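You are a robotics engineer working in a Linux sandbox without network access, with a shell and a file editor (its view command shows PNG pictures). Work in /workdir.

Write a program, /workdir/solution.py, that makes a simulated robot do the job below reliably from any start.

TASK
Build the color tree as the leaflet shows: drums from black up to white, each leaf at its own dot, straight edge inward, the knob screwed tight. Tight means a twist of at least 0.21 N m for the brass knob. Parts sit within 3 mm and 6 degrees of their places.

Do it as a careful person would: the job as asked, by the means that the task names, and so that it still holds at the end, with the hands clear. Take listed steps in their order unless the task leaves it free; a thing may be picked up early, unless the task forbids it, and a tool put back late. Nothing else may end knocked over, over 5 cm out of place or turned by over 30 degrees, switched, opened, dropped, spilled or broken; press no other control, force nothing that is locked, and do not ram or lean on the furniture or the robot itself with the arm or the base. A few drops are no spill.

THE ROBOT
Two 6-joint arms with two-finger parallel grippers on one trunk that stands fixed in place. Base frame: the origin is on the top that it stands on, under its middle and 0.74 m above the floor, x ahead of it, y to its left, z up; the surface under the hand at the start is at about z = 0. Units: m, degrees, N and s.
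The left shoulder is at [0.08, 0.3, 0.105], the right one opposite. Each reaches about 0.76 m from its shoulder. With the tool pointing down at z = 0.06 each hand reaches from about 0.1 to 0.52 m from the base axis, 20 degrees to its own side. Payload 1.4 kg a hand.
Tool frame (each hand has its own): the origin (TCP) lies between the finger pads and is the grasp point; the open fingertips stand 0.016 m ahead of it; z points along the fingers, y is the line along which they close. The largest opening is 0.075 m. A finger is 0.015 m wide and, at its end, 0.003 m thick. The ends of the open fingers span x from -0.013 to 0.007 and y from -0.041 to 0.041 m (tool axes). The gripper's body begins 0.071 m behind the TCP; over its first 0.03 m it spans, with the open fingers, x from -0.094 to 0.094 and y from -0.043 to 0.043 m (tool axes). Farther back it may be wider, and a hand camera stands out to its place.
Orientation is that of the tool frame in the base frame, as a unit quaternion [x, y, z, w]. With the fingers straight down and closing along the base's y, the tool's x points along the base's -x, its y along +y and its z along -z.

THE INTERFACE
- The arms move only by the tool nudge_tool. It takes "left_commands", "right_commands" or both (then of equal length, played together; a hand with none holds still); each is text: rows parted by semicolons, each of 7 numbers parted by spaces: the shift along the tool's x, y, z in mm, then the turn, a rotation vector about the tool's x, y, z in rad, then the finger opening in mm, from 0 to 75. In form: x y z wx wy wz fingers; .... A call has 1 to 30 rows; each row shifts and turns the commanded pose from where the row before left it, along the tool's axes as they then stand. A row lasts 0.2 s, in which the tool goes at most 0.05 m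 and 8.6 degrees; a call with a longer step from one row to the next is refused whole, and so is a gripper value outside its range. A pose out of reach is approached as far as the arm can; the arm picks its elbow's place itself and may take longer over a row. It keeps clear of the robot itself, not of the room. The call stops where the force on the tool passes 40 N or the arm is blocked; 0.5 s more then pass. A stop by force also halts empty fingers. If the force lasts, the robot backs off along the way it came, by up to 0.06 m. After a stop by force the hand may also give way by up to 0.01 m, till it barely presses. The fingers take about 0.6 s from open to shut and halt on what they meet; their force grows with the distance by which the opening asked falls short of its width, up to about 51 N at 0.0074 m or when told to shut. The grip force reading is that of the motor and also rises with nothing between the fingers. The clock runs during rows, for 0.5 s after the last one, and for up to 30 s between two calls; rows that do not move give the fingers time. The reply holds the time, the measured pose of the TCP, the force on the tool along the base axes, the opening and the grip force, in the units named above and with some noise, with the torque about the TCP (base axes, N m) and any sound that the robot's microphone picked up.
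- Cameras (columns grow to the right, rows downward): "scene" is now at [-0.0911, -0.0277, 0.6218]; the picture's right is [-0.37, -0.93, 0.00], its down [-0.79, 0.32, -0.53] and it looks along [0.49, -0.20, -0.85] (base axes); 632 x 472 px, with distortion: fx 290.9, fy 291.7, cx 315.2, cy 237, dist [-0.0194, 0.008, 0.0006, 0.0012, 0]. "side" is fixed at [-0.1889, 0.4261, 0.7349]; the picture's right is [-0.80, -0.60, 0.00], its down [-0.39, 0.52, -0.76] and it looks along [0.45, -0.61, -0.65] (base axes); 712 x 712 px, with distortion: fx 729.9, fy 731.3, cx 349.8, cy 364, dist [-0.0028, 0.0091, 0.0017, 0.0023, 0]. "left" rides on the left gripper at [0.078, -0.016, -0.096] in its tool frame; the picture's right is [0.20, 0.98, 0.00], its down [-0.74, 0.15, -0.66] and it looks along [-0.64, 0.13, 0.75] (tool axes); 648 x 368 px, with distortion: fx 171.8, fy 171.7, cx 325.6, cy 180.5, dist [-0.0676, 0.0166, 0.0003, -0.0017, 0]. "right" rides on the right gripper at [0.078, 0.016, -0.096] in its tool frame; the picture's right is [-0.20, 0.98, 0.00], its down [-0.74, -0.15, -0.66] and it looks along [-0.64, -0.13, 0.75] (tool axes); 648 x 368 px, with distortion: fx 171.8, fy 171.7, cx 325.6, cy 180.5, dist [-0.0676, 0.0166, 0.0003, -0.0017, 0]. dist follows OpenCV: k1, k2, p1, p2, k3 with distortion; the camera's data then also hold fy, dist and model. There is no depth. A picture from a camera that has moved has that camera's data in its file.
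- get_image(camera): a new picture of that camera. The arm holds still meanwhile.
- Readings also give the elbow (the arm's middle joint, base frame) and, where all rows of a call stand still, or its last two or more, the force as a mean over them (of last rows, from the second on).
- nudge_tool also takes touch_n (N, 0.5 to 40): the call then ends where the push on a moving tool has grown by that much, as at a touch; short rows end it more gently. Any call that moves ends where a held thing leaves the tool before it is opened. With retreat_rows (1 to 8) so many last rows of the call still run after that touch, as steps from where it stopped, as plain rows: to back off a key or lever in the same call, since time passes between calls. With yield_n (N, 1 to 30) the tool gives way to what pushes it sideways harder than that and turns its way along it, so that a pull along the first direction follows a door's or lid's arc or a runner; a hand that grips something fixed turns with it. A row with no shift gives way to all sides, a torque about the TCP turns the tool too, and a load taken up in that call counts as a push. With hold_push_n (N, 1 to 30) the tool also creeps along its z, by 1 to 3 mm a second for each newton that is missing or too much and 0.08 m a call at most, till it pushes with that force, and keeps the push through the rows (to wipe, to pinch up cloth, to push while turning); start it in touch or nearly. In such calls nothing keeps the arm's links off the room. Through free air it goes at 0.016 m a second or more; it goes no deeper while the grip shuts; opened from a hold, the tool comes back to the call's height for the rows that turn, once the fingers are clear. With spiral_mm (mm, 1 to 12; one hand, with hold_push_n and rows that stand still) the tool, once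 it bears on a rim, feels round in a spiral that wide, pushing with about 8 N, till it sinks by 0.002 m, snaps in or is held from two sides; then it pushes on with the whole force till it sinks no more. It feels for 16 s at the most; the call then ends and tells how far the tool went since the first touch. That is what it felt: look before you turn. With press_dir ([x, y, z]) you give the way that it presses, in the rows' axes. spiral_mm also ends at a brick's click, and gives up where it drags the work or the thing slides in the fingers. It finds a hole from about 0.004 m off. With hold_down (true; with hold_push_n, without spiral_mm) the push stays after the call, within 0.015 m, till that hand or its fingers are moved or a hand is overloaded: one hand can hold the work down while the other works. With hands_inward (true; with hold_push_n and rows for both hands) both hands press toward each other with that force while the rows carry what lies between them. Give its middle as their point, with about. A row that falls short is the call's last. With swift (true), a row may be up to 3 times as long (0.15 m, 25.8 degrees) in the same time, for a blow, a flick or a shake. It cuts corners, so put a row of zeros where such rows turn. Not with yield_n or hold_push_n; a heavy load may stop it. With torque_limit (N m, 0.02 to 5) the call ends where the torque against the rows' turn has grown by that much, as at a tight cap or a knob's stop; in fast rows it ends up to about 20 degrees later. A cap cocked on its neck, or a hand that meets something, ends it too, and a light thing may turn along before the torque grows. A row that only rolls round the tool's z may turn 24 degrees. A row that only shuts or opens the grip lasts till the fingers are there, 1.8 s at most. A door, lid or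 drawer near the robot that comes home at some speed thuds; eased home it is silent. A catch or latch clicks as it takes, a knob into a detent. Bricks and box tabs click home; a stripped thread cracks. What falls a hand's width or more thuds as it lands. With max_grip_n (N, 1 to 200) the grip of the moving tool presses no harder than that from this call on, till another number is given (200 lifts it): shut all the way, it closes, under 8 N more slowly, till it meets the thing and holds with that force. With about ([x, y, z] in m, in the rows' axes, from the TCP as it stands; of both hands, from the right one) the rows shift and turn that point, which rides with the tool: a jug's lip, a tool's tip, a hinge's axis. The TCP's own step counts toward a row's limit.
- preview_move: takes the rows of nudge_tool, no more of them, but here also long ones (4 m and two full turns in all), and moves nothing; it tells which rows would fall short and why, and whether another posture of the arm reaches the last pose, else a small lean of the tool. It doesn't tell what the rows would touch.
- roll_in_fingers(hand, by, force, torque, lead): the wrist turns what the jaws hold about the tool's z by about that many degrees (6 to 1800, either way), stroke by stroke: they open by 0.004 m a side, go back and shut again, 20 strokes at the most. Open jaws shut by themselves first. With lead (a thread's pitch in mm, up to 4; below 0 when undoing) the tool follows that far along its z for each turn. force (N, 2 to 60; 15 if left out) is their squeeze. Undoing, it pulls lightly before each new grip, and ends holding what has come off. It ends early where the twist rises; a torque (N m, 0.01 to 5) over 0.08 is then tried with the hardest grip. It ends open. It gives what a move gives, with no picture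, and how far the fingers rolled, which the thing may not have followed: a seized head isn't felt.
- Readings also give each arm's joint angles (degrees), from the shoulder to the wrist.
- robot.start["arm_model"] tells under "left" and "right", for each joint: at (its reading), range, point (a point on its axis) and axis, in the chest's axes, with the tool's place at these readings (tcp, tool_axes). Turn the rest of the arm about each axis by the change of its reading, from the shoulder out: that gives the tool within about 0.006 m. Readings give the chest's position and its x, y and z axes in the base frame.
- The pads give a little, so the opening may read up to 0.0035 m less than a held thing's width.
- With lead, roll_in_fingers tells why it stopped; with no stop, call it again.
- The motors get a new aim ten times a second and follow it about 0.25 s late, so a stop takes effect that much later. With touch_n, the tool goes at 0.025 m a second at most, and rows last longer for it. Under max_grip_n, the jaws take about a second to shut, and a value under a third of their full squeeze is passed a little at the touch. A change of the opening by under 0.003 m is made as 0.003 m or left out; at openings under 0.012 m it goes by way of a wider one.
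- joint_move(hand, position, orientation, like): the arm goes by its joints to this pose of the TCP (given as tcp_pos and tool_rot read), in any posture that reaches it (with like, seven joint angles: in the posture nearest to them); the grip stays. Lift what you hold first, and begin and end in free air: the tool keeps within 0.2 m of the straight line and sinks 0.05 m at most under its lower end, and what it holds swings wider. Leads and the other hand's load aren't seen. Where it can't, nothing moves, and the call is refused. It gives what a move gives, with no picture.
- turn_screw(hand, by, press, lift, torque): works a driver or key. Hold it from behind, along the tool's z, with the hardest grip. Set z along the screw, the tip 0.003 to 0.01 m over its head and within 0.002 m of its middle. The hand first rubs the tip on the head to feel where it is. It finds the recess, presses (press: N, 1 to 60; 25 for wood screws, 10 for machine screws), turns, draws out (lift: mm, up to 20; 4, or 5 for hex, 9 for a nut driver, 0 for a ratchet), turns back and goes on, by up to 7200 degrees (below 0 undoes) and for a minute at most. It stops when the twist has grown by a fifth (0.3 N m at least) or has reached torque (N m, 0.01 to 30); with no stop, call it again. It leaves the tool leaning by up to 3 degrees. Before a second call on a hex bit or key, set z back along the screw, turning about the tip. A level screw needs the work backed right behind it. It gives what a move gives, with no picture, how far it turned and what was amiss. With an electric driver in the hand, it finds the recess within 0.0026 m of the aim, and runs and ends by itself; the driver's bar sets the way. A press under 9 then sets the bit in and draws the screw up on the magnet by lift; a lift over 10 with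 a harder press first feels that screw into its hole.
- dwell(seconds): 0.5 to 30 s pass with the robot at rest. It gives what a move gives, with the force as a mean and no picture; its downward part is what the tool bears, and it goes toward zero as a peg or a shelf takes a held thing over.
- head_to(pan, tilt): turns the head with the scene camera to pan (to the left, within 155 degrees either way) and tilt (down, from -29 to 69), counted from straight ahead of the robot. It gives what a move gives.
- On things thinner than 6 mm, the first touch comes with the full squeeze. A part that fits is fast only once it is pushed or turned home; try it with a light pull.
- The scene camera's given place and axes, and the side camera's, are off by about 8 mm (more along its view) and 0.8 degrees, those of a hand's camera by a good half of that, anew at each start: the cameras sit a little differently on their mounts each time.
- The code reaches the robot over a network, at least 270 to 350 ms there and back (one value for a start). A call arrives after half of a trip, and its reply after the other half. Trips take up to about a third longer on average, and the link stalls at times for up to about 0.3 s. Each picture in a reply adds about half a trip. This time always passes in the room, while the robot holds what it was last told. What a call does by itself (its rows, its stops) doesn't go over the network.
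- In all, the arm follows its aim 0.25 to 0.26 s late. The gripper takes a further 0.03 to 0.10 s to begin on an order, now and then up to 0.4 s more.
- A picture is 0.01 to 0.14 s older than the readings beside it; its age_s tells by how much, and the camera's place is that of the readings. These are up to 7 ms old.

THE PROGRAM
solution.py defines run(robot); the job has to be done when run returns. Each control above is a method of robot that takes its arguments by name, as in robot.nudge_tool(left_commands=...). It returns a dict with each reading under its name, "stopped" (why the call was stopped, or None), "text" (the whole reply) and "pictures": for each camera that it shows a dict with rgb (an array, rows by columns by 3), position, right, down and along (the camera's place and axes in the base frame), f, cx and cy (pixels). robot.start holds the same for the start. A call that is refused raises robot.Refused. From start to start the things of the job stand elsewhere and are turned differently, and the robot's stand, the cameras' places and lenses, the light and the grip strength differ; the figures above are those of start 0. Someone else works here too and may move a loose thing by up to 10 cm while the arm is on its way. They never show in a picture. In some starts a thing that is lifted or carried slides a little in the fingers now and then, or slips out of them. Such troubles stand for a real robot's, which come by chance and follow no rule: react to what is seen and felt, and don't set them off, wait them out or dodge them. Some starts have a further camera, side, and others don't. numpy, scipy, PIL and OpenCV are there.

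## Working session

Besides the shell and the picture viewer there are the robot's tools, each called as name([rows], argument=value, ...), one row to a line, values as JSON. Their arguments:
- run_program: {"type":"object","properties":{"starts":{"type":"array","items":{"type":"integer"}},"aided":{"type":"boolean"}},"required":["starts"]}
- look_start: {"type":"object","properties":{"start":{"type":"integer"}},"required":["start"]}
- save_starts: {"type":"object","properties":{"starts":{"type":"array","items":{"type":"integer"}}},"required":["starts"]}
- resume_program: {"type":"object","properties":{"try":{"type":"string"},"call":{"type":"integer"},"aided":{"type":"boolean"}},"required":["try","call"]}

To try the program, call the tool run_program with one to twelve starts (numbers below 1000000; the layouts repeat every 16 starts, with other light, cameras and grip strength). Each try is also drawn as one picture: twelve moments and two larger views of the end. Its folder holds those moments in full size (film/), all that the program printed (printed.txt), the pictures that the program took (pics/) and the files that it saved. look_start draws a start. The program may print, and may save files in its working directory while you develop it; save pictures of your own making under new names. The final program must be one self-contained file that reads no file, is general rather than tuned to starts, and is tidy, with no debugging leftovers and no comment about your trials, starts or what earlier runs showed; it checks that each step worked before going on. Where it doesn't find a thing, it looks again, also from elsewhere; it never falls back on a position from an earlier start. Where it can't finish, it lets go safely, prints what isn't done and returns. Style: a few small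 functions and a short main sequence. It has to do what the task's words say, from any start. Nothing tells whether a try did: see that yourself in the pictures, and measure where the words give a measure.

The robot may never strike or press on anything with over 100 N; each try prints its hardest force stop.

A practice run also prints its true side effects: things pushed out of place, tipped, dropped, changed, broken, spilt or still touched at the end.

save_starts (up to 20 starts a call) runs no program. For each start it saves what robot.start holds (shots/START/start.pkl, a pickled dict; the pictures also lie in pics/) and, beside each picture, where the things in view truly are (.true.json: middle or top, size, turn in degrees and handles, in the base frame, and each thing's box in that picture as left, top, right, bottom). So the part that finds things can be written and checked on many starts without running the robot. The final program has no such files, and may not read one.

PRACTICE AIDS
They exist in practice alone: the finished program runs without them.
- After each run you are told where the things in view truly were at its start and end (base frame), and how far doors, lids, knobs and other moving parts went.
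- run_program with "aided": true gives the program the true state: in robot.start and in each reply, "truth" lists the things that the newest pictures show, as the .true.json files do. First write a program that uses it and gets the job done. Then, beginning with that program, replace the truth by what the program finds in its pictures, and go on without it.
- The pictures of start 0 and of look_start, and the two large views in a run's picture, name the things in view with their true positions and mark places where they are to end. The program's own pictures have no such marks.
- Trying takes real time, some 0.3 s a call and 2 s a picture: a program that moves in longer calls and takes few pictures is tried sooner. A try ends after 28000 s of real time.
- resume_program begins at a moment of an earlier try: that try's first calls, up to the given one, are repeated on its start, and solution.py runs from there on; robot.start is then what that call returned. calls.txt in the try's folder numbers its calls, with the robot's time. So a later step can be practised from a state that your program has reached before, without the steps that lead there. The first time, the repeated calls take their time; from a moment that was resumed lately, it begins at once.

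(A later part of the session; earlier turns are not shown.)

View /workdir/v/a.png

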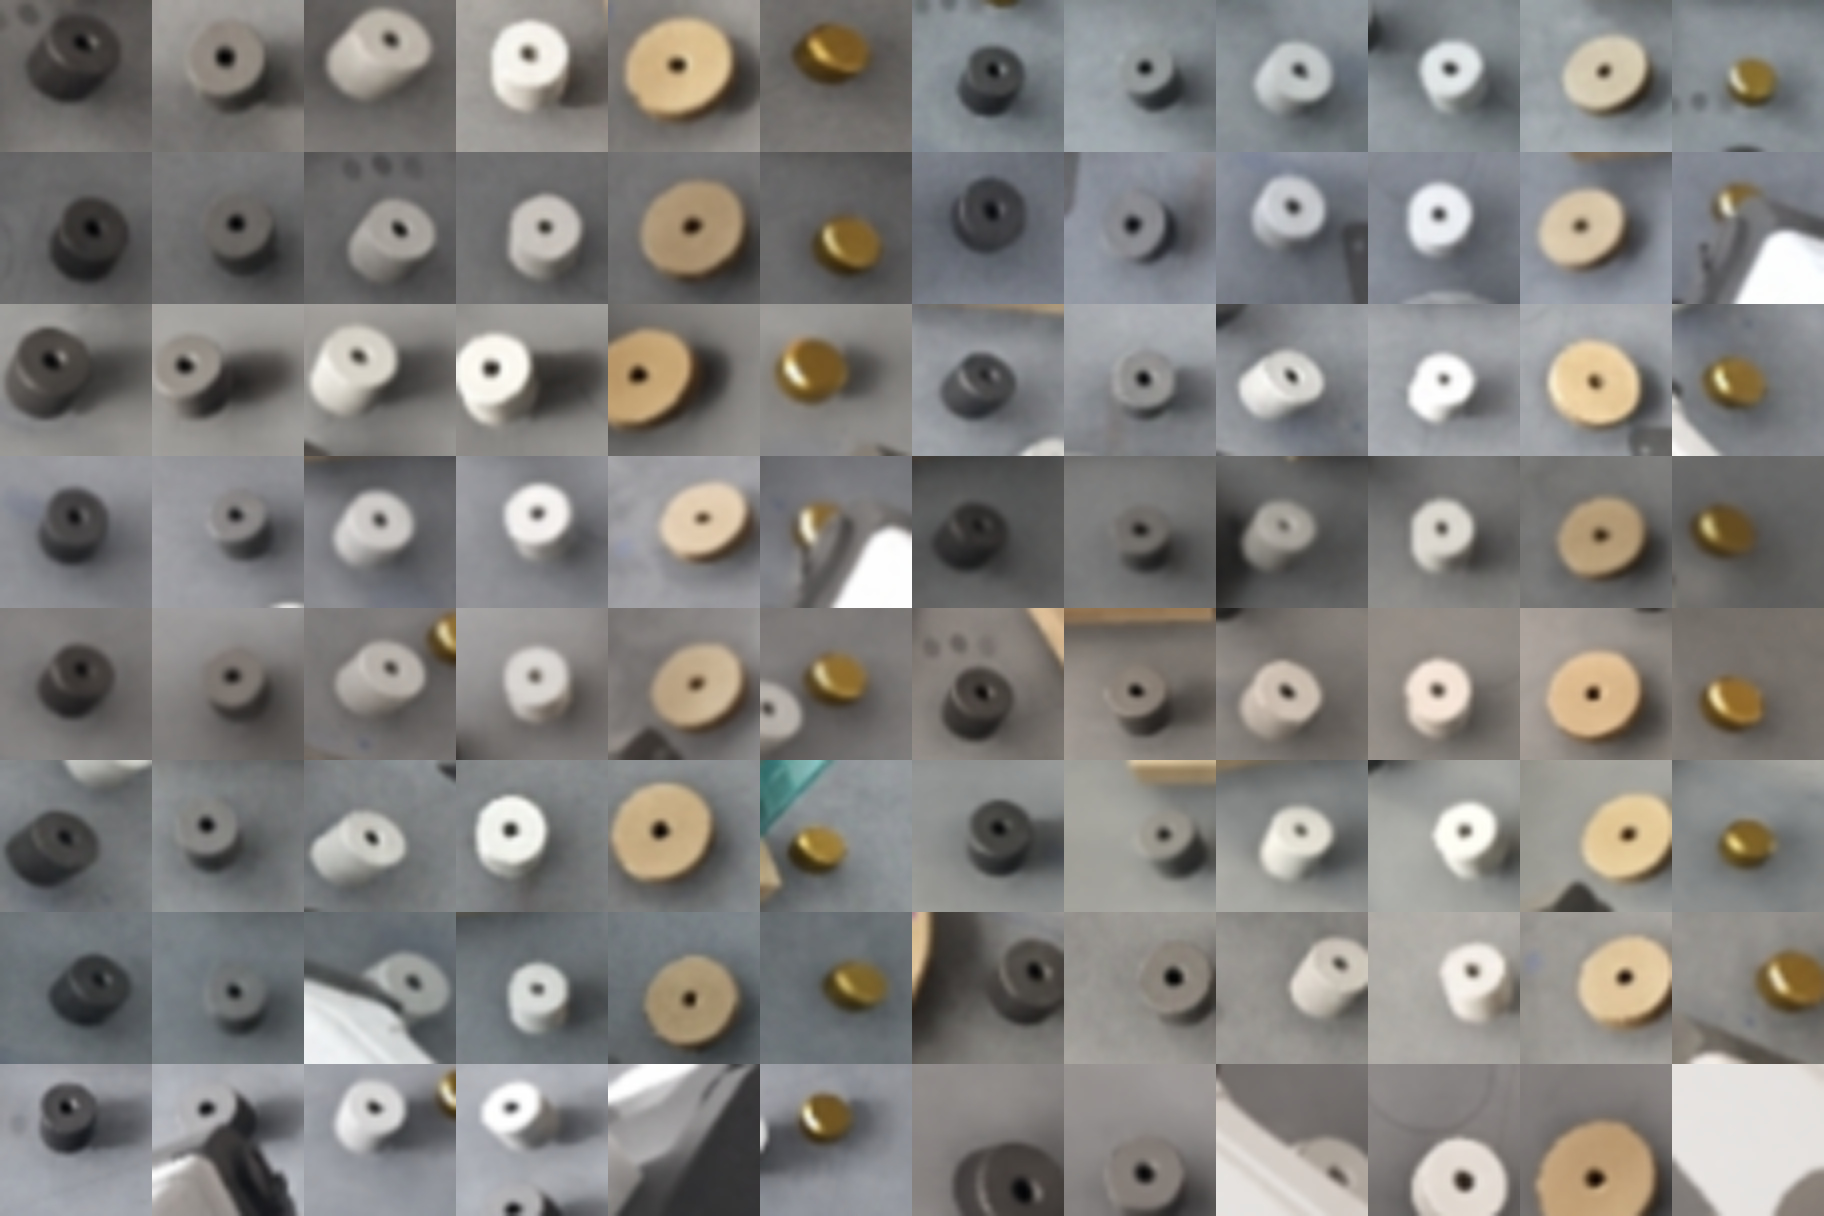

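```bash
cd /workdir && wc -l src/*.py dev/*.py && cat mk.sh
```

```text
   118 src/a_geom.py
    89 src/b_arm.py
   180 src/c_view.py
   154 src/d_kit.py
    57 src/e_belief.py
    76 src/f_world.py
   199 src/g_motion.py
    39 src/h_look.py
    93 src/i_rounds.py
   178 src/j_leaves.py
    38 dev/base.py
    21 dev/cam.py
    73 dev/dbg.py
    20 dev/e1.py
    27 dev/e2.py
    28 dev/e3.py
    25 dev/e4.py
    39 dev/e5.py
    19 dev/fit.py
    37 dev/k.py
    12 dev/kin.py
     1 dev/layouts.py
    49 dev/lib.py
    16 dev/m.py
     7 dev/mk_truth.py
     7 dev/sv.py
    48 dev/t1.py
    26 dev/t2.py
    20 dev/t3.py
    41 dev/t4.py
    29 dev/t5.py
    29 dev/t6.py
    51 dev/t7.py
     7 dev/tr.py
     9 dev/x0.py
    21 dev/x1.py
    24 dev/x2.py
    46 dev/x3.py
    21 dev/x4.py
    11 dev/x5.py
  1985 total
#!/bin/bash
# ./mk.sh dev/xxx.py : debug build with an experiment main
cat src/[a-y]_*.py dev/layouts.py dev/dbg.py "$@" > solution.py; python3 -m py_compile solution.py
```

```bash
cd /workdir && cat src/a_geom.py src/b_arm.py src/c_view.py
```

```text
"""Builds the colour tree: drums, leaves, top disc and brass knob."""
import cv2
import numpy as np
from scipy.spatial.transform import Rotation

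# ---------------------------------------------------------------- geometry

X, Y, Z = np.eye(3)
SLABS = np.array([X, Y, Z, (X + Y) / 2 ** .5, (X - Y) / 2 ** .5])


def pose(place=(0, 0, 0), turn=np.eye(3)):
    out = np.zeros(np.broadcast_shapes(np.shape(place)[:-1], turn.shape[:-2]) + (4, 4))
    out[..., :3, :3], out[..., :3, 3], out[..., 3, 3] = turn, place, 1
    return out


def turn(axis, degrees):
    angle = np.radians(degrees)[..., None, None]
    cross = np.array([[0, -axis[2], axis[1]], [axis[2], 0, -axis[0]], [-axis[1], axis[0], 0]])
    return np.eye(3) + np.sin(angle) * cross + (1 - np.cos(angle)) * (cross @ cross)


def flat(x, y, yaw=0.0, z=0.0):
    return pose(np.stack(np.broadcast_arrays(x, y, z), -1), turn(Z, yaw))


def motion(v):
    """The pose for a shift v[:3] and a rotation vector v[3:]."""
    return pose(v[..., :3], Rotation.from_rotvec(v[..., 3:]).as_matrix())


def vector(t):
    return np.concatenate([t[..., :3, 3], Rotation.from_matrix(t[..., :3, :3]).as_rotvec()], -1)


def inv(t):
    return np.linalg.inv(t)


def apply(t, points):
    shift = t[..., :3, 3] if np.ndim(points) == 1 else t[..., None, :3, 3]
    return np.asarray(points) @ np.swapaxes(t[..., :3, :3], -1, -2) + shift


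def place(t):
    return t[..., :3, 3]


def bearing(v):
    return np.degrees(np.arctan2(v[..., 1], v[..., 0]))


def yaw(t):
    return bearing(t[..., :3, 0])


def tilt(t):
    return np.degrees(np.arccos(np.clip(t[..., 2, 2], -1, 1)))


def wrap(degrees):
    return (degrees + 180) % 360 - 180


def length(v):
    return np.linalg.norm(v, axis=-1)


def unit(v):
    return v / (length(v)[..., None] + 1e-12)


def grid(*ranges):
    """All combinations of the ranges' values, one array for each range."""
    return [values.ravel() for values in np.meshgrid(*ranges, indexing="ij")]


def spread(mm, degrees):
    """A pose covariance from standard deviations along and about the three axes."""
    return np.diag(np.r_[np.ones(3) * mm / 1000, np.radians(np.ones(3) * degrees)] ** 2) + 1e-14 * np.eye(6)


def block(low, high, frame=np.eye(4)):
    """A solid: the inverse of its middle's pose, and its half widths along the slab directions."""
    low, high = np.array(low, float), np.array(high, float)
    return inv(frame @ pose((low + high) / 2)), np.abs(SLABS) @ np.abs(high - low) / 2


def post(radius, low, high, frame=np.eye(4)):
    return inv(frame @ pose(Z * (low + high) / 2)), np.where(SLABS[:, 2], (high - low) / 2, radius)


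def distance(points, solids):
    """How far each point lies outside the nearest solid."""
    nearest = np.full(points.shape[:-1], 1.0)
    for back, half in solids:
        outside = np.abs(apply(back, points) @ SLABS.T) - half
        level, upright = outside[..., [0, 1, 3, 4]].max(-1), outside[..., 2]
        gap = np.where((level > 0) & (upright > 0), np.hypot(level, upright), np.maximum(level, upright))
        nearest = np.minimum(nearest, gap)
    return nearest


def shadowed(eye, points, solids, centres, radii):
    """Which points are hidden from the eye by one of the solids or balls."""
    rays = points - eye
    share = np.clip(rays @ (centres - eye).T / (rays ** 2).sum(1)[:, None], 0, 1)
    hidden = (length(eye + share[..., None] * rays[:, None] - centres) < radii).any(1)
    for back, half in solids:
        start = apply(back, points) @ SLABS.T
        ray = apply(back, eye) @ SLABS.T - start + 1e-12
        a, b = (-half - start) / ray, (half - start) / ray
        enter, leave = np.minimum(a, b).max(1), np.maximum(a, b).min(1)
        hidden |= (enter < 1) & (leave > np.maximum(enter, .01))
    return hidden


# ---------------------------------------------------------------- the arms' kinematics and bodies

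SIDE = {"left": 1, "right": -1}
OTHER = {"left": "right", "right": "left"}
LIMITS = np.array([[-148, 173], [-88, 118], [2, 175], [-88, 88], [8, 172], [-118, 118]], float)
UPPER_ARM, FOREARM, WRIST, TCP = .264, np.array([.245, .06]), .0739, np.array([.044, 0, .1664])
LINK_BALLS = {0: [(0, 0, -60, 55), (15, 0, 0, 60)],
              1: [(0, 0, 55, 46), (0, 0, 110, 46), (0, 0, 160, 48), (0, 0, 210, 56)],
              2: [(0, 0, 0, 60), (-45, 0, 40, 56)] + [(-60, 0, z, 38) for z in (100, 150, 200)],
              3: [(0, 0, 0, 46), (0, 0, 40, 46)],
              4: [(0, 0, 0, 46), (0, 0, 40, 40)]}
HAND_BALLS = [(x, y, -88, 29) for x in (-18, -66) for y in (-22, 22)] + [(25, 0, -112, 20), (55, 0, -110, 18)]
FINGER_BALLS = [(3, 2, 12, 4), (-5, 2, 12, 4), (1, 3, 1, 6), (-13, 2, 1, 6), (-2, 6, -16, 10), (-22, 4, -16, 10),
                (-9, 11, -42, 18), (-42, 8, -46, 17)]
NO_BALLS = np.zeros((0, 4))
HEAD_POLE = [post(.055, 0, .11), post(.03, 0, .7, pose(.08 * Z, turn(Y, -14)))]


def arm_base(side):
    return np.array([.06, .3 * SIDE[side], .105])


def tool(spot, heading, lean):
    """A tool pose with level jaws whose fingers lean from straight down toward the heading."""
    return pose(spot, turn(Z, heading) @ turn(Y, 180 - lean))


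def links(side, q):
    """The frames of the six joints, each after its turn, and of the tool."""
    s, q = SIDE[side], np.moveaxis(q, -1, 0)
    steps = [pose(arm_base(side), turn(Z, -s * q[0])), pose(.02 * X, turn(Y, q[1])),
             pose(UPPER_ARM * Z, turn(Y, q[2])), pose((-FOREARM[1], 0, FOREARM[0]), turn(Y, q[3])),
             pose(WRIST * Z, turn(X, s * (90 - q[4]))), pose(turn=turn(Z, -s * q[5])), pose(TCP)]
    frames = [steps[0]]
    for step in steps[1:]:
        frames.append(frames[-1] @ step)
    return frames


def joints(side, t):
    """The joint angles for tool poses; out of reach, the elbow's angle falls below its range."""
    s, x, z = SIDE[side], t[..., :3, 0], t[..., :3, 2]
    wrist = apply(t, -TCP) - arm_base(side)
    out = unit(wrist * [1, 1, 0])
    pitch = np.arctan2((z * out).sum(-1), z[..., 2]) % (2 * np.pi)
    ahead = (wrist * out).sum(-1) - .02 - WRIST * np.sin(pitch)
    above = wrist[..., 2] - WRIST * np.cos(pitch)
    fore = length(FOREARM)
    cosine = (ahead ** 2 + above ** 2 - UPPER_ARM ** 2 - fore ** 2) / (2 * UPPER_ARM * fore)
    bend = np.arccos(np.clip(cosine, -1, 1))
    shoulder = np.arctan2(ahead, above) - np.arctan2(fore * np.sin(bend), UPPER_ARM + fore * np.cos(bend))
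    elbow = bend + np.arctan2(FOREARM[1], FOREARM[0])
    hinge = out * np.cos(pitch)[..., None] - Z * np.sin(pitch)[..., None]
    roll = np.arctan2((x * np.cross(z, hinge)).sum(-1), (x * hinge).sum(-1))
    swing = np.arcsin(np.clip((z * np.cross(Z, out)).sum(-1), -1, 1))
    return np.degrees(np.stack([-s * np.radians(bearing(out)), shoulder, np.where(cosine < .97, elbow, .97 - cosine),
                                pitch - shoulder - elbow, np.pi / 2 + s * swing, -s * roll], -1))


def slack(q):
    """Degrees left to the nearest joint limit."""
    return np.minimum(q - LIMITS[:, 0], LIMITS[:, 1] - q).min(-1)


def torques(side, frames, spot, force):
    """The torque (N m) of a force at a spot on each joint, in the sense of its angle."""
    axes = (-SIDE[side] * Z, Y, Y, Y, -SIDE[side] * X, -SIDE[side] * Z)
    return np.stack([(np.cross(spot - place(frame), force) * (frame[..., :3, :3] @ axis)).sum(-1)
                     for frame, axis in zip(frames, axes)], -1)


def weight_torques(side, q):
    frames = links(side, q)
    spots = [place(frame) for frame in frames]
    masses = [(1, .8, (spots[1] + spots[2]) / 2), (2, 1, (spots[2] + spots[3]) / 2), (3, .4, spots[4]),
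              (5, .9, apply(frames[5], .05 * Z))]
    return sum(torques(side, frames, spot, -9.8 * mass * Z) * (np.arange(6) <= link) for link, mass, spot in masses)


def body(side, q, opening, load=NO_BALLS):
    """The arm as balls (x, y, z, radius); load holds further balls in the tool frame."""
    fingers = [(x, sign * (y + opening / 2), z, r) for x, y, z, r in FINGER_BALLS for sign in (1, -1)]
    hand = np.array(HAND_BALLS + [(78, -16 * SIDE[side], -96, 19)] + fingers) / 1000
    groups = {link: np.array(balls) / 1000 for link, balls in LINK_BALLS.items()} | {6: np.vstack([hand, load])}
    frames = links(side, q)
    centres = np.concatenate([apply(frames[link], balls[:, :3]) for link, balls in groups.items()], -2)
    return centres, np.concatenate([balls[:, 3] for balls in groups.values()])


# ---------------------------------------------------------------- fitting outlines to pictures

def tone(rgb):
    """Brightness and two colour axes on a log scale, so that steps hardly depend on the light."""
    return np.log(np.asarray(rgb, np.float32) + 20) @ np.float32([[.33, 1, .5], [.33, -1, .5], [.33, 0, -1]])


def chroma(rgb):
    return (tone(rgb) * [0, 1, 1]).round(2)


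def edge(points, along, outward, step=(0, 0, 0), weight=1.0):
    """Outline samples: place, tangent, outward direction, expected step in tone inward, weight."""
    out = np.zeros((len(points), 13))
    out[:, :3], out[:, 3:6], out[:, 6:9] = points, unit(np.array(along, float)), outward
    out[:, 9:12], out[:, 12] = unit(np.array(step, float)), weight
    return out


def line(a, b, outward, count, **more):
    share = (np.arange(count)[:, None] + .5) / count
    return edge(a + share * np.subtract(b, a), np.subtract(b, a), outward, **more)


def ring(centre, radius, count, **more):
    angle = (np.arange(count) + .5) * 2 * np.pi / count
    outward = np.stack([np.cos(angle), np.sin(angle), 0 * angle], 1)
    return edge(centre + radius * outward, np.cross(Z, outward), outward, **more)


class Fit:
    """A thing's pose in the camera frame, what the picture alone tells of it, and how well it matched."""

    def __init__(self, seen, information=None, pull=None, match=0, count=0, score=0):
        self.seen, self.information, self.pull = seen, information, pull
        self.match, self.count, self.score = match, count, score


class View:
    def __init__(self, picture):
        self.rgb = cv2.GaussianBlur(picture["rgb"].astype(np.float32), (0, 0), .6)
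        self.focal = np.array([picture["f"], picture.get("fy", picture["f"])])
        self.centre = np.array([picture["cx"], picture["cy"]])
        self.dist = np.array(picture.get("dist", np.zeros(5)), float)
        axes = np.array([picture["right"], picture["down"], picture["along"]], float).T
        self.given = pose(picture["position"], Rotation.from_matrix(axes).as_matrix())
        self.pose = self.given
        self.free = np.zeros(self.rgb.shape[:2], np.float32)
        self.free[2:-2, 2:-2] = 1

    def pixels(self, points):
        """Where points of the camera frame show; those far outside the view land off the picture."""
        xy = points[..., :2] / np.maximum(points[..., 2:], 1e-3)
        x, y = np.moveaxis(np.clip(xy, -4, 4), -1, 0)
        k1, k2, p1, p2, k3 = self.dist
        r = x * x + y * y
        gain = 1 + r * (k1 + r * (k2 + r * k3))
        u = x * gain + 2 * p1 * x * y + p2 * (r + 2 * x * x)
        v = y * gain + p1 * (r + 2 * y * y) + 2 * p2 * x * y
        return np.stack([u, v], -1) * self.focal + self.centre

    def read(self, image, uv):
        flat_uv = uv.reshape(-1, uv.shape[-2], 2).astype(np.float32)
        values = cv2.remap(image, flat_uv, None, cv2.INTER_LINEAR)
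        return values.reshape(uv.shape[:-1] + image.shape[2:])

    def colours(self, points):
        """The colours at points of the base frame, and whether each is in sight."""
        uv = self.pixels(apply(inv(self.pose), points))
        return self.read(self.rgb, uv), self.read(self.free, uv) > .99

    def cover(self, points, margin):
        """Leaves out the part of the picture that a convex body covers (points in the camera frame)."""
        hull = cv2.convexHull(self.pixels(points).round().astype(np.int32))
        cv2.fillConvexPoly(self.free, hull, 0)
        cv2.polylines(self.free, [hull], True, 0, 2 * margin + 1)

    def scan(self, outline, poses, gap):
        """How well an outline shows at each of many poses, by the steps in tone across it."""
        tones, scores = tone(self.rgb), []
        for seen in np.array_split(inv(self.pose) @ poses, len(poses) // 4000 + 1):
            inner, outer = (self.read(tones, self.pixels(apply(seen, outline[:, :3] + way * outline[:, 6:9])))
                            for way in (-gap, gap))
            size, signed = length(inner - outer), ((inner - outer) * outline[:, 9:12]).sum(-1)
            score = np.where(outline[:, 9:12].any(1), signed, size) / (size + .15)
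            scores.append((score * inner.any(-1) * outer.any(-1)).mean(1))
        return np.concatenate(scores)

    def lay(self, outline, seen):
        """An outline's pixels, outward normals, and the pixels' change with a small motion of the thing."""
        points = outline[:, :3]
        uv = self.pixels(apply(seen, points))
        slope = np.stack([self.pixels(apply(seen, points + 1e-5 * a)) - uv for a in (X, Y, Z)], 2) / 1e-5
        along = unit(np.einsum("nij,nj->ni", slope, outline[:, 3:6]))
        normal = along[:, ::-1] * [1, -1]
        normal *= np.sign(np.einsum("ni,nij,nj->n", normal, slope, outline[:, 6:9]) + 1e-9)[:, None]
        return uv, normal, np.concatenate([slope, np.cross(points[:, None], slope)], 2)

    def edge_maps(self, outline, uv, normal, reach, blur):
        """For each sample, how much the places around it look like its edge."""
        smooth = cv2.GaussianBlur(tone(self.rgb), (0, 0), blur)
        grid = np.stack(np.meshgrid(*[np.arange(-reach, reach + 1)] * 2), -1).reshape(-1, 2)
        at = uv[:, None] + grid
        gx, gy = (self.read(cv2.Sobel(smooth, -1, *d) * (blur + .6) / 3.2, at) for d in ((1, 0), (0, 1)))
        nx, ny = normal.astype(np.float32).T[:, :, None, None]
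        across, along = -(gx * nx + gy * ny), np.linalg.norm(gx * ny - gy * nx, axis=2)
        size = np.linalg.norm(across, axis=2)
        signed = np.einsum("npc,nc->np", across, outline[:, 9:12].astype(np.float32))
        score = np.where(outline[:, 9:12].any(1)[:, None], signed, size) - along
        return np.maximum(score / (size + along + .1), -.2) * (self.read(self.free, at) > .5)

    def search(self, outline, seen, doubt, keep):
        """The likeliest few poses within the doubt, by a random search that narrows."""
        uv, normal, slope = self.lay(outline, seen)
        root = np.linalg.cholesky(doubt)
        moves = (slope @ root).astype(np.float32)
        wide = np.percentile(np.linalg.norm(moves, axis=2), 90)
        reach = int(np.clip(3 * wide, 3, 45))
        maps = self.edge_maps(outline, uv, normal, reach, np.clip(wide / 8, .6, 1.3))
        rows = np.arange(len(outline))[:, None]
        chance = np.random.default_rng(0)
        tries = chance.normal(size=(int(np.clip(150 * wide ** 2, 1000, 12000)), 6)) * 1.2
        for narrow in (2.5, 1.5, 1, .6, 0):
            shift = np.clip(np.rint(moves @ tries.T.astype(np.float32)), -reach, reach).astype(int) + reach
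            score = maps[rows, shift[:, 1] * (2 * reach + 1) + shift[:, 0]].sum(0) - .5 * (tries ** 2).sum(1)
            order = np.argsort(-score)[:400]
            best = []
            while len(order) and len(best) < keep + 8 * narrow:
                best.append(tries[order[0]])
                apart = np.abs(shift[:, :, order] - shift[:, :, order[:1]]).sum(1).mean(0)
                order = order[apart > 1.5]
            jitter = chance.normal(size=(80, len(best), 6)) * chance.uniform(.3, 2, (80, len(best), 1))
            tries = np.vstack([best, (best + jitter * min(narrow / wide, .5)).reshape(-1, 6)])
        return [seen @ motion(root @ b) for b in best]

    def nearest_edges(self, outline, uv, normal, reach):
        """How far along its normal each sample's edge lies, and how clear that edge is."""
        offsets = np.arange(-reach - 1.5, reach + 1.51, .5)
        at = uv[:, None] + normal[:, None] * offsets[:, None]
        profile = self.read(self.rgb, at)
        size = np.linalg.norm(profile[:, :-2] - profile[:, 2:], axis=2)
        tones = tone(profile)
        step = tones[:, :-4] - tones[:, 4:]
        signed = np.einsum("npc,nc->np", step, outline[:, 9:12])
        clear = np.where(outline[:, 9:12].any(1)[:, None], signed, np.linalg.norm(step, axis=2))
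        before, here, after = size[:, :-2], size[:, 1:-1], size[:, 2:]
        clear = np.maximum(clear, 0) * (here > before) * (here >= after) * (self.read(self.free, at)[:, 2:-2] > .5)
        clear = clear ** 2 / (clear ** 2 + .05 ** 2) * (1 + .3 * np.minimum(clear, 1)) / 1.3
        pick = np.arange(len(uv)), (clear * np.exp(-.5 * (offsets[2:-2] / reach) ** 2)).argmax(1)
        finer = .25 * (before - after)[pick] / np.minimum((before - 2 * here + after)[pick], -1e-6)
        return offsets[2:-2][pick[1]] + np.clip(finer, -.3, .3), clear[pick]

    def refine(self, outline, seen, expected, doubt):
        firm = np.linalg.inv(doubt)
        for reach in (3, 2.5, 2, 1.5, 1.5, 1.5):
            uv, normal, slope = self.lay(outline, seen)
            gap, clear = self.nearest_edges(outline, uv, normal, reach)
            rows = np.einsum("ni,nij->nj", normal, slope)
            off, change = vector(inv(expected) @ seen), np.zeros(6)
            for _ in range(3):
                agree = clear / (1 + ((gap - rows @ change) / (.35 * reach)) ** 2) ** 2
                weight = agree * outline[:, 12] / .5 ** 2
                information = rows.T @ (rows * weight[:, None])
                change = np.linalg.solve(information + firm, rows.T @ (weight * gap) - firm @ off)
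            seen = seen @ motion(change)
        count = (self.read(self.free, uv) > .5).sum()
        pull = firm @ (off + change)
        fit = Fit(seen, information, pull, agree.sum() / max(count, 1), count, agree.sum() - .5 * (off + change) @ pull)
        fit.uv, fit.agree = uv, agree  #DBG
        return fit

    def fit(self, outline, where, doubt, keep=4):
        """Fits the outline of a thing that should be near a pose of the base frame."""
        expected = inv(self.pose) @ where
        if len(outline) < 8 or self.colours(apply(where, outline[:, :3]))[1].sum() < 8:
            return Fit(expected)
        fits = [self.refine(outline, seen, expected, doubt) for seen in self.search(outline, expected, doubt, keep)]
        return max(fits, key=lambda fit: fit.score)
```

```bash
cd /workdir && cat src/d_kit.py src/e_belief.py src/f_world.py
```

```text
# ---------------------------------------------------------------- the shapes of the fingers and the kit

FINGER_BACK = np.array([[6.7, 3.3, 12.5], [6.7, 5, 3.5], [6.7, 7.2, -8.5], [6.7, 13.7, -25.5], [6, 25.2, -50.5]]) / 1000
FINGER_PAD = np.array([[-9.8, .4, 12.5], [-17.8, .4, 3.5], [-25.8, .4, -8.5], [-37.8, .4, -25.5]]) / 1000
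FINGER_TIP = np.array([[6.7, .5, 16.5], [6.7, 2.5, 16.5]]) / 1000
FINGER_ROOT = np.array([[6, 27, -70], [6, 0, -70], [-60, 0, -60]]) / 1000
PALM = np.array([[x, y, z] for x in (.012, -.09) for y in (-.06, .06) for z in (-.056, -.085)])

FOOT_RADIUS, FOOT_TOP, ROD_TOP, ROD_RADIUS = .098, .026, .173, .004
DOT_CIRCLE, DOT_RADIUS = .0806, .0076
CHIP_WIDTH, CHIP_HEIGHT, TAB_HEIGHT, LEAF_HEIGHT, LEAF_HALF = .021, .0234, .015, .132, .002
TAB_INNER, TAB_OUTER = .0015, .0405
LEAF_SEAT = np.array([.024, 0, .012])
WOOD = (200, 165, 115)
HUES = {"yellow": (232, 205, 85), "green": (65, 145, 75), "teal": (60, 155, 150), "blue": (50, 85, 165),
        "purple": (110, 60, 130), "pink": (215, 135, 160), "red": (190, 55, 50), "orange": (220, 135, 65)}
DARKER = (-1, 0, 0)


def finger(points, opening, sign):
    return (points + Y * opening / 2) * [1, sign, 1]


def finger_outline(opening):
    parts = []
    for sign in (1, -1):
        for points, outward, count in ((FINGER_BACK, sign * Y, 4), (FINGER_PAD, -sign * Y, 4), (FINGER_TIP, X + Z, 2)):
            points = finger(points, opening, sign)
            parts += [line(a, b, outward, count, step=DARKER, weight=.3) for a, b in zip(points, points[1:])]
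    return np.vstack(parts)


def seat(hue):
    """Where a leaf stands in the foot's frame: the dots follow each other in the order of HUES."""
    return flat(0, 0, 45 * list(HUES).index(hue)) @ pose(LEAF_SEAT)


class Foot:
    balls = np.zeros((0, 4))

    def outline(self, eye):
        parts = []
        for index, hue in enumerate(HUES.values()):
            out, side, _ = turn(Z, 45 * index).T
            parts.append(ring(out * DOT_CIRCLE + Z * FOOT_TOP, DOT_RADIUS, 14, step=tone(hue) - tone(WOOD)))
            for sign in (1, -1):
                at = Z * FOOT_TOP + sign * side * .003
                parts.append(line(at + out * .028, at + out * .061, sign * side, 4, step=DARKER, weight=.05))
        return np.vstack(parts)

    def solids(self, frame):
        return [post(FOOT_RADIUS, 0, FOOT_TOP, frame), post(ROD_RADIUS, 0, ROD_TOP, frame)]


class Round:
    """A drum, the disc or the knob; its frame lies in the middle of its underside."""

    def __init__(self, radius, height, bevel, hole, colour):
        self.radius, self.height, self.bevel, self.hole, self.colour = radius, height, bevel, hole, colour
        self.balls = np.array([[0, 0, height / 2, radius]])

    def outline(self, eye):
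        step = chroma(self.colour)
        rim = ring(np.zeros(3), self.radius - self.bevel, 32, step=step, weight=.3)
        out = rim[:, 6:9].copy()
        ray = eye - rim[:, :3] - Z * self.height / 2
        normal = unit(np.sign(ray[:, 2:]) * (out * ray[:, 2:] - Z * (ray * out).sum(1)[:, None]))
        rim[:, :3] += self.bevel * normal + Z * np.where(normal[:, 2:] > 0, self.height - self.bevel, self.bevel)
        rim[:, 6:9] = normal
        parts = [rim]
        if eye[2] > self.height:
            crease = ring(Z * (self.height - .3 * self.bevel), self.radius - .3 * self.bevel, 24, weight=.1)
            parts.append(crease[(crease[:, 6:9] @ eye) > self.radius + .3 * length(eye[:2])])
            if self.hole:
                parts.append(ring(Z * self.height, self.hole, 10, step=DARKER, weight=.3))
        grazing = np.degrees(np.arccos(min(self.radius / length(eye[:2]), 1)))
        for sign in (1, -1):
            out = turn(Z, bearing(eye) + sign * grazing) @ X
            parts.append(line(out * self.radius + Z * self.bevel, out * self.radius + Z * (self.height - self.bevel),
                              out, round(self.height / .004), step=step, weight=.3))
        return np.vstack(parts)

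    def solids(self, frame):
        return [post(self.radius, 0, self.height, frame)]


class Leaf:
    """Its frame lies at the foot of the straight edge: x points to the stepped edge, z up."""

    def __init__(self, hue, rows):
        self.colour, self.widths = HUES[hue], CHIP_WIDTH * np.array(rows)
        self.levels = TAB_HEIGHT + CHIP_HEIGHT * np.arange(len(rows) + 1)
        corners = [(TAB_INNER, 0), (TAB_OUTER, 0), (TAB_OUTER, TAB_HEIGHT)]
        for width, low, high in zip(self.widths, self.levels, self.levels[1:]):
            corners += [(width, low), (width, high)]
        corners += [(0, LEAF_HEIGHT), (0, TAB_HEIGHT), (TAB_INNER, TAB_HEIGHT)]
        self.corners = np.insert(list(dict.fromkeys(corners)), 1, 0, 1)
        self.balls = np.array([(x, 0, z, .007) for width, z in zip([.042, *self.widths], self.levels - .008)
                               for x in np.arange(.006, width, .015)])

    def outline(self, eye):
        near = LEAF_HALF * Y * np.sign(eye[1])
        neck = np.array([[TAB_INNER, 0, TAB_HEIGHT], [TAB_OUTER, 0, TAB_HEIGHT]])
        onto_chips = dict(outward=-Z, step=tone(self.colour) - tone((230, 230, 230)), weight=.3)
        parts = [line(*neck + near, count=4, **onto_chips)]
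        for end, out in zip(neck, (-X, X)):
            if (eye - end) @ out > 0:
                parts.append(line(end - near, end + near, count=2, **onto_chips))
        for before, a, b in zip(np.roll(self.corners, 1, 0), self.corners, np.roll(self.corners, -1, 0)):
            out, last = np.cross(Y, unit(b - a)), np.cross(Y, unit(a - before))
            count, facing = round(length(b - a) / .006), (eye - a) @ out > 0
            style = dict(step=chroma(self.colour) if max(a[2], b[2]) > TAB_HEIGHT else (0, 0, 0), weight=.3)
            face = -near if facing else near
            parts.append(line(a + face, b + face, out + unit(face), count, **style))
            if facing != ((eye - a) @ last > 0) and out @ (a - before) > 0:
                parts.append(line(a - near, a + near, out + last, 2, **style))
        return np.vstack(parts)

    def solids(self, frame):
        return [block((0, -LEAF_HALF, 0), (self.widths.max(), LEAF_HALF, LEAF_HEIGHT), frame)]


class Holder:
    """Its frame lies under its middle, turned as its leaves are."""
    half, height = np.array([.04, .095]), .024
    seats = [pose((-.021, y, .010)) for y in (.069, .023, -.023, -.069)]

    def outline(self, eye):
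        parts = []
        for out in (X, Y, -X, -Y):
            side = np.cross(Z, out)
            middle, reach = out * (np.abs(out[:2]) @ self.half), side * (np.abs(side[:2]) @ self.half)
            if (eye - middle) @ out < 0:
                middle = middle + Z * self.height
            parts.append(line(middle - reach, middle + reach, out, round(length(reach) / .005), step=chroma(WOOD),
                              weight=.1))
        return np.vstack(parts)

    def solids(self, frame):
        return [block((*-self.half, 0), (*self.half, self.height), frame)]


DRUMS = ["black", "dark grey", "light grey", "white"]
LEAF_STEPS = [["blue", "teal", "green"], ["purple", "yellow"], ["pink", "red", "orange"]]
KIT = {"foot": Foot(), "left holder": Holder(), "right holder": Holder(),
       "black": Round(.019, .031, .001, .005, (35, 35, 35)), "dark grey": Round(.019, .028, .001, .005, (90, 90, 90)),
       "light grey": Round(.019, .032, .001, .005, (170, 170, 170)),
       "white": Round(.019, .029, .001, .005, (235, 235, 235)),
       "disc": Round(.028, .014, .001, .005, WOOD), "knob": Round(.016, .018, .003, 0, (170, 125, 40))}
KIT |= {hue: Leaf(hue, rows) for hue, rows in {
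    "yellow": (2, 2, 3, 4, 4), "green": (2, 3, 4, 3, 2), "teal": (2, 3, 3, 3, 2), "blue": (3, 4, 3, 2, 2),
    "purple": (3, 4, 4, 3, 2), "pink": (2, 2, 3, 4, 3), "red": (3, 4, 4, 3, 2), "orange": (2, 3, 4, 4, 2)}.items()}


# ---------------------------------------------------------------- what is known, and how well

def shifted(value, change):
    return value @ motion(change) if value.ndim == 2 else value + change


class Belief:
    """Named poses and offsets with one joint covariance: an extended Kalman filter."""

    def __init__(self):
        self.values, self.rows, self.cov = {}, {}, np.zeros((0, 0))

    def put(self, name, value, cov):
        if name not in self.rows:
            self.rows[name] = len(self.cov) + np.arange(len(cov))
            self.cov = np.pad(self.cov, (0, len(cov)))
        self.values[name] = value
        self.loosen(name, cov, keep=0)

    def loosen(self, name, cov, keep=1.0):
        rows = self.rows[name]
        self.cov[rows] *= np.reshape(keep, (-1, 1))
        self.cov[:, rows] *= keep
        self.cov[np.ix_(rows, rows)] += cov

    def slope(self, function):
        """The pose that a function makes of the values, and its change with each of them."""
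        used = set()
        base = function(lambda name: used.add(name) or self.values[name])
        slope = np.zeros((6, len(self.cov)))
        for name in used:
            varied = self.values | {name: shifted(self.values[name], 1e-6 * np.eye(len(self.rows[name])))}
            slope[:, self.rows[name]] = vector(inv(base) @ function(varied.get)).T / 1e-6
        return base, slope

    def doubt(self, function):
        slope = self.slope(function)[1]
        return slope @ self.cov @ slope.T

    def redefine(self, name, function):
        self.values[name], slope = self.slope(function)
        change = np.eye(len(self.cov))
        change[self.rows[name]] = slope
        self.cov = change @ self.cov @ change.T

    def observe(self, function, fit, noise):
        """Takes in a measurement of the function's pose."""
        before, change = self.values, np.zeros(len(self.cov))
        for _ in range(2):
            expected, slope = self.slope(function)
            share = self.cov @ slope.T @ inv(np.eye(6) + fit.information @ (slope @ self.cov @ slope.T + noise))
            change = share @ (fit.information @ (vector(inv(expected) @ fit.seen) + slope @ change) + fit.pull)
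            self.values = {name: shifted(value, change[self.rows[name]]) for name, value in before.items()}
        self.cov -= share @ fit.information @ slope @ self.cov
        self.cov = (self.cov + self.cov.T) / 2


class Trouble(Exception):
    """A step that did not work."""


class World:
    """The robot, the things found so far, and what each of them is fixed to."""

    def __init__(self, robot):
        self.robot, self.belief, self.parent = robot, Belief(), {}
        self.chance = np.random.default_rng(0)
        self.arms = {side: Arm(self, side) for side in SIDE}
        self.add("head", View(robot.start["pictures"]["scene"]).given, spread(0, 0))
        self.add("scene eye", np.eye(4), spread([5, 5, 9], .6), "head")

    def add(self, name, local, cov, parent=None):
        self.belief.put(name, local, cov)
        self.parent[name] = parent

    def where(self, name, get=None):
        get = get or self.belief.values.get
        if name in self.arms:
            return self.arms[name].tool(get)
        return self.where(self.parent[name], get) @ get(name) if self.parent[name] else get(name)

    def between(self, frame, name):
        """The function that gives a thing's pose in another's frame."""
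        return lambda get=None: (inv(self.where(frame, get)) if frame else np.eye(4)) @ self.where(name, get)

    def fasten(self, name, parent, doubt):
        self.belief.redefine(name, self.between(parent, name))
        self.belief.loosen(name, doubt)
        self.parent[name] = parent

    def solids(self, without=()):
        standing = [name for name in self.parent if name in KIT and name not in without]
        return HEAD_POLE + [solid for name in standing for solid in KIT[name].solids(self.where(name))]

    def look(self, camera):
        reply = self.robot.get_image(camera=camera)
        view = View(reply["pictures"][camera])
        view.camera = camera
        if camera == "scene":
            self.belief.values["head"] = view.given
        else:
            self.arms[camera].arrive(view.given @ inv(self.arms[camera].mount))
            self.arms[camera].mask(view)
        view.pose = self.where(camera + " eye")
        debug_look(self, view, reply)  #DBG
        return view

    def hidden(self, view, points, without=()):
        bodies = [arm.body() for side, arm in self.arms.items() if side != view.camera]
        centres, radii = (np.concatenate(part) for part in zip(*bodies))
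        return shadowed(place(view.pose), points, self.solids(without), centres, radii)

    def outline(self, view, name, where):
        outline = KIT[name].outline(apply(inv(where), place(view.pose)))
        return outline[~self.hidden(view, apply(where, outline[:, :3] + .0005 * Z), [name])]

    def measure(self, view, name, outline, noise, least):
        """Fits an outline where the thing is expected and, if it matches well enough, learns from it."""
        seen = self.between(view.camera + " eye", name)
        view.pose = self.where(view.camera + " eye")
        fit = view.fit(outline, self.where(name), 2 * (self.belief.doubt(seen) + noise))
        fit.good = fit.match > least and fit.count >= 15
        debug_fit(self, view, name, fit, seen())  #DBG
        if fit.good:
            self.belief.observe(seen, fit, noise)
            view.pose = self.where(view.camera + " eye")
        return fit

    def sight(self, view, name, least=.25):
        noise = spread(.3, .1) if name == "foot" else spread(.6, .4)
        return self.measure(view, name, self.outline(view, name, self.where(name)), noise, least)
```

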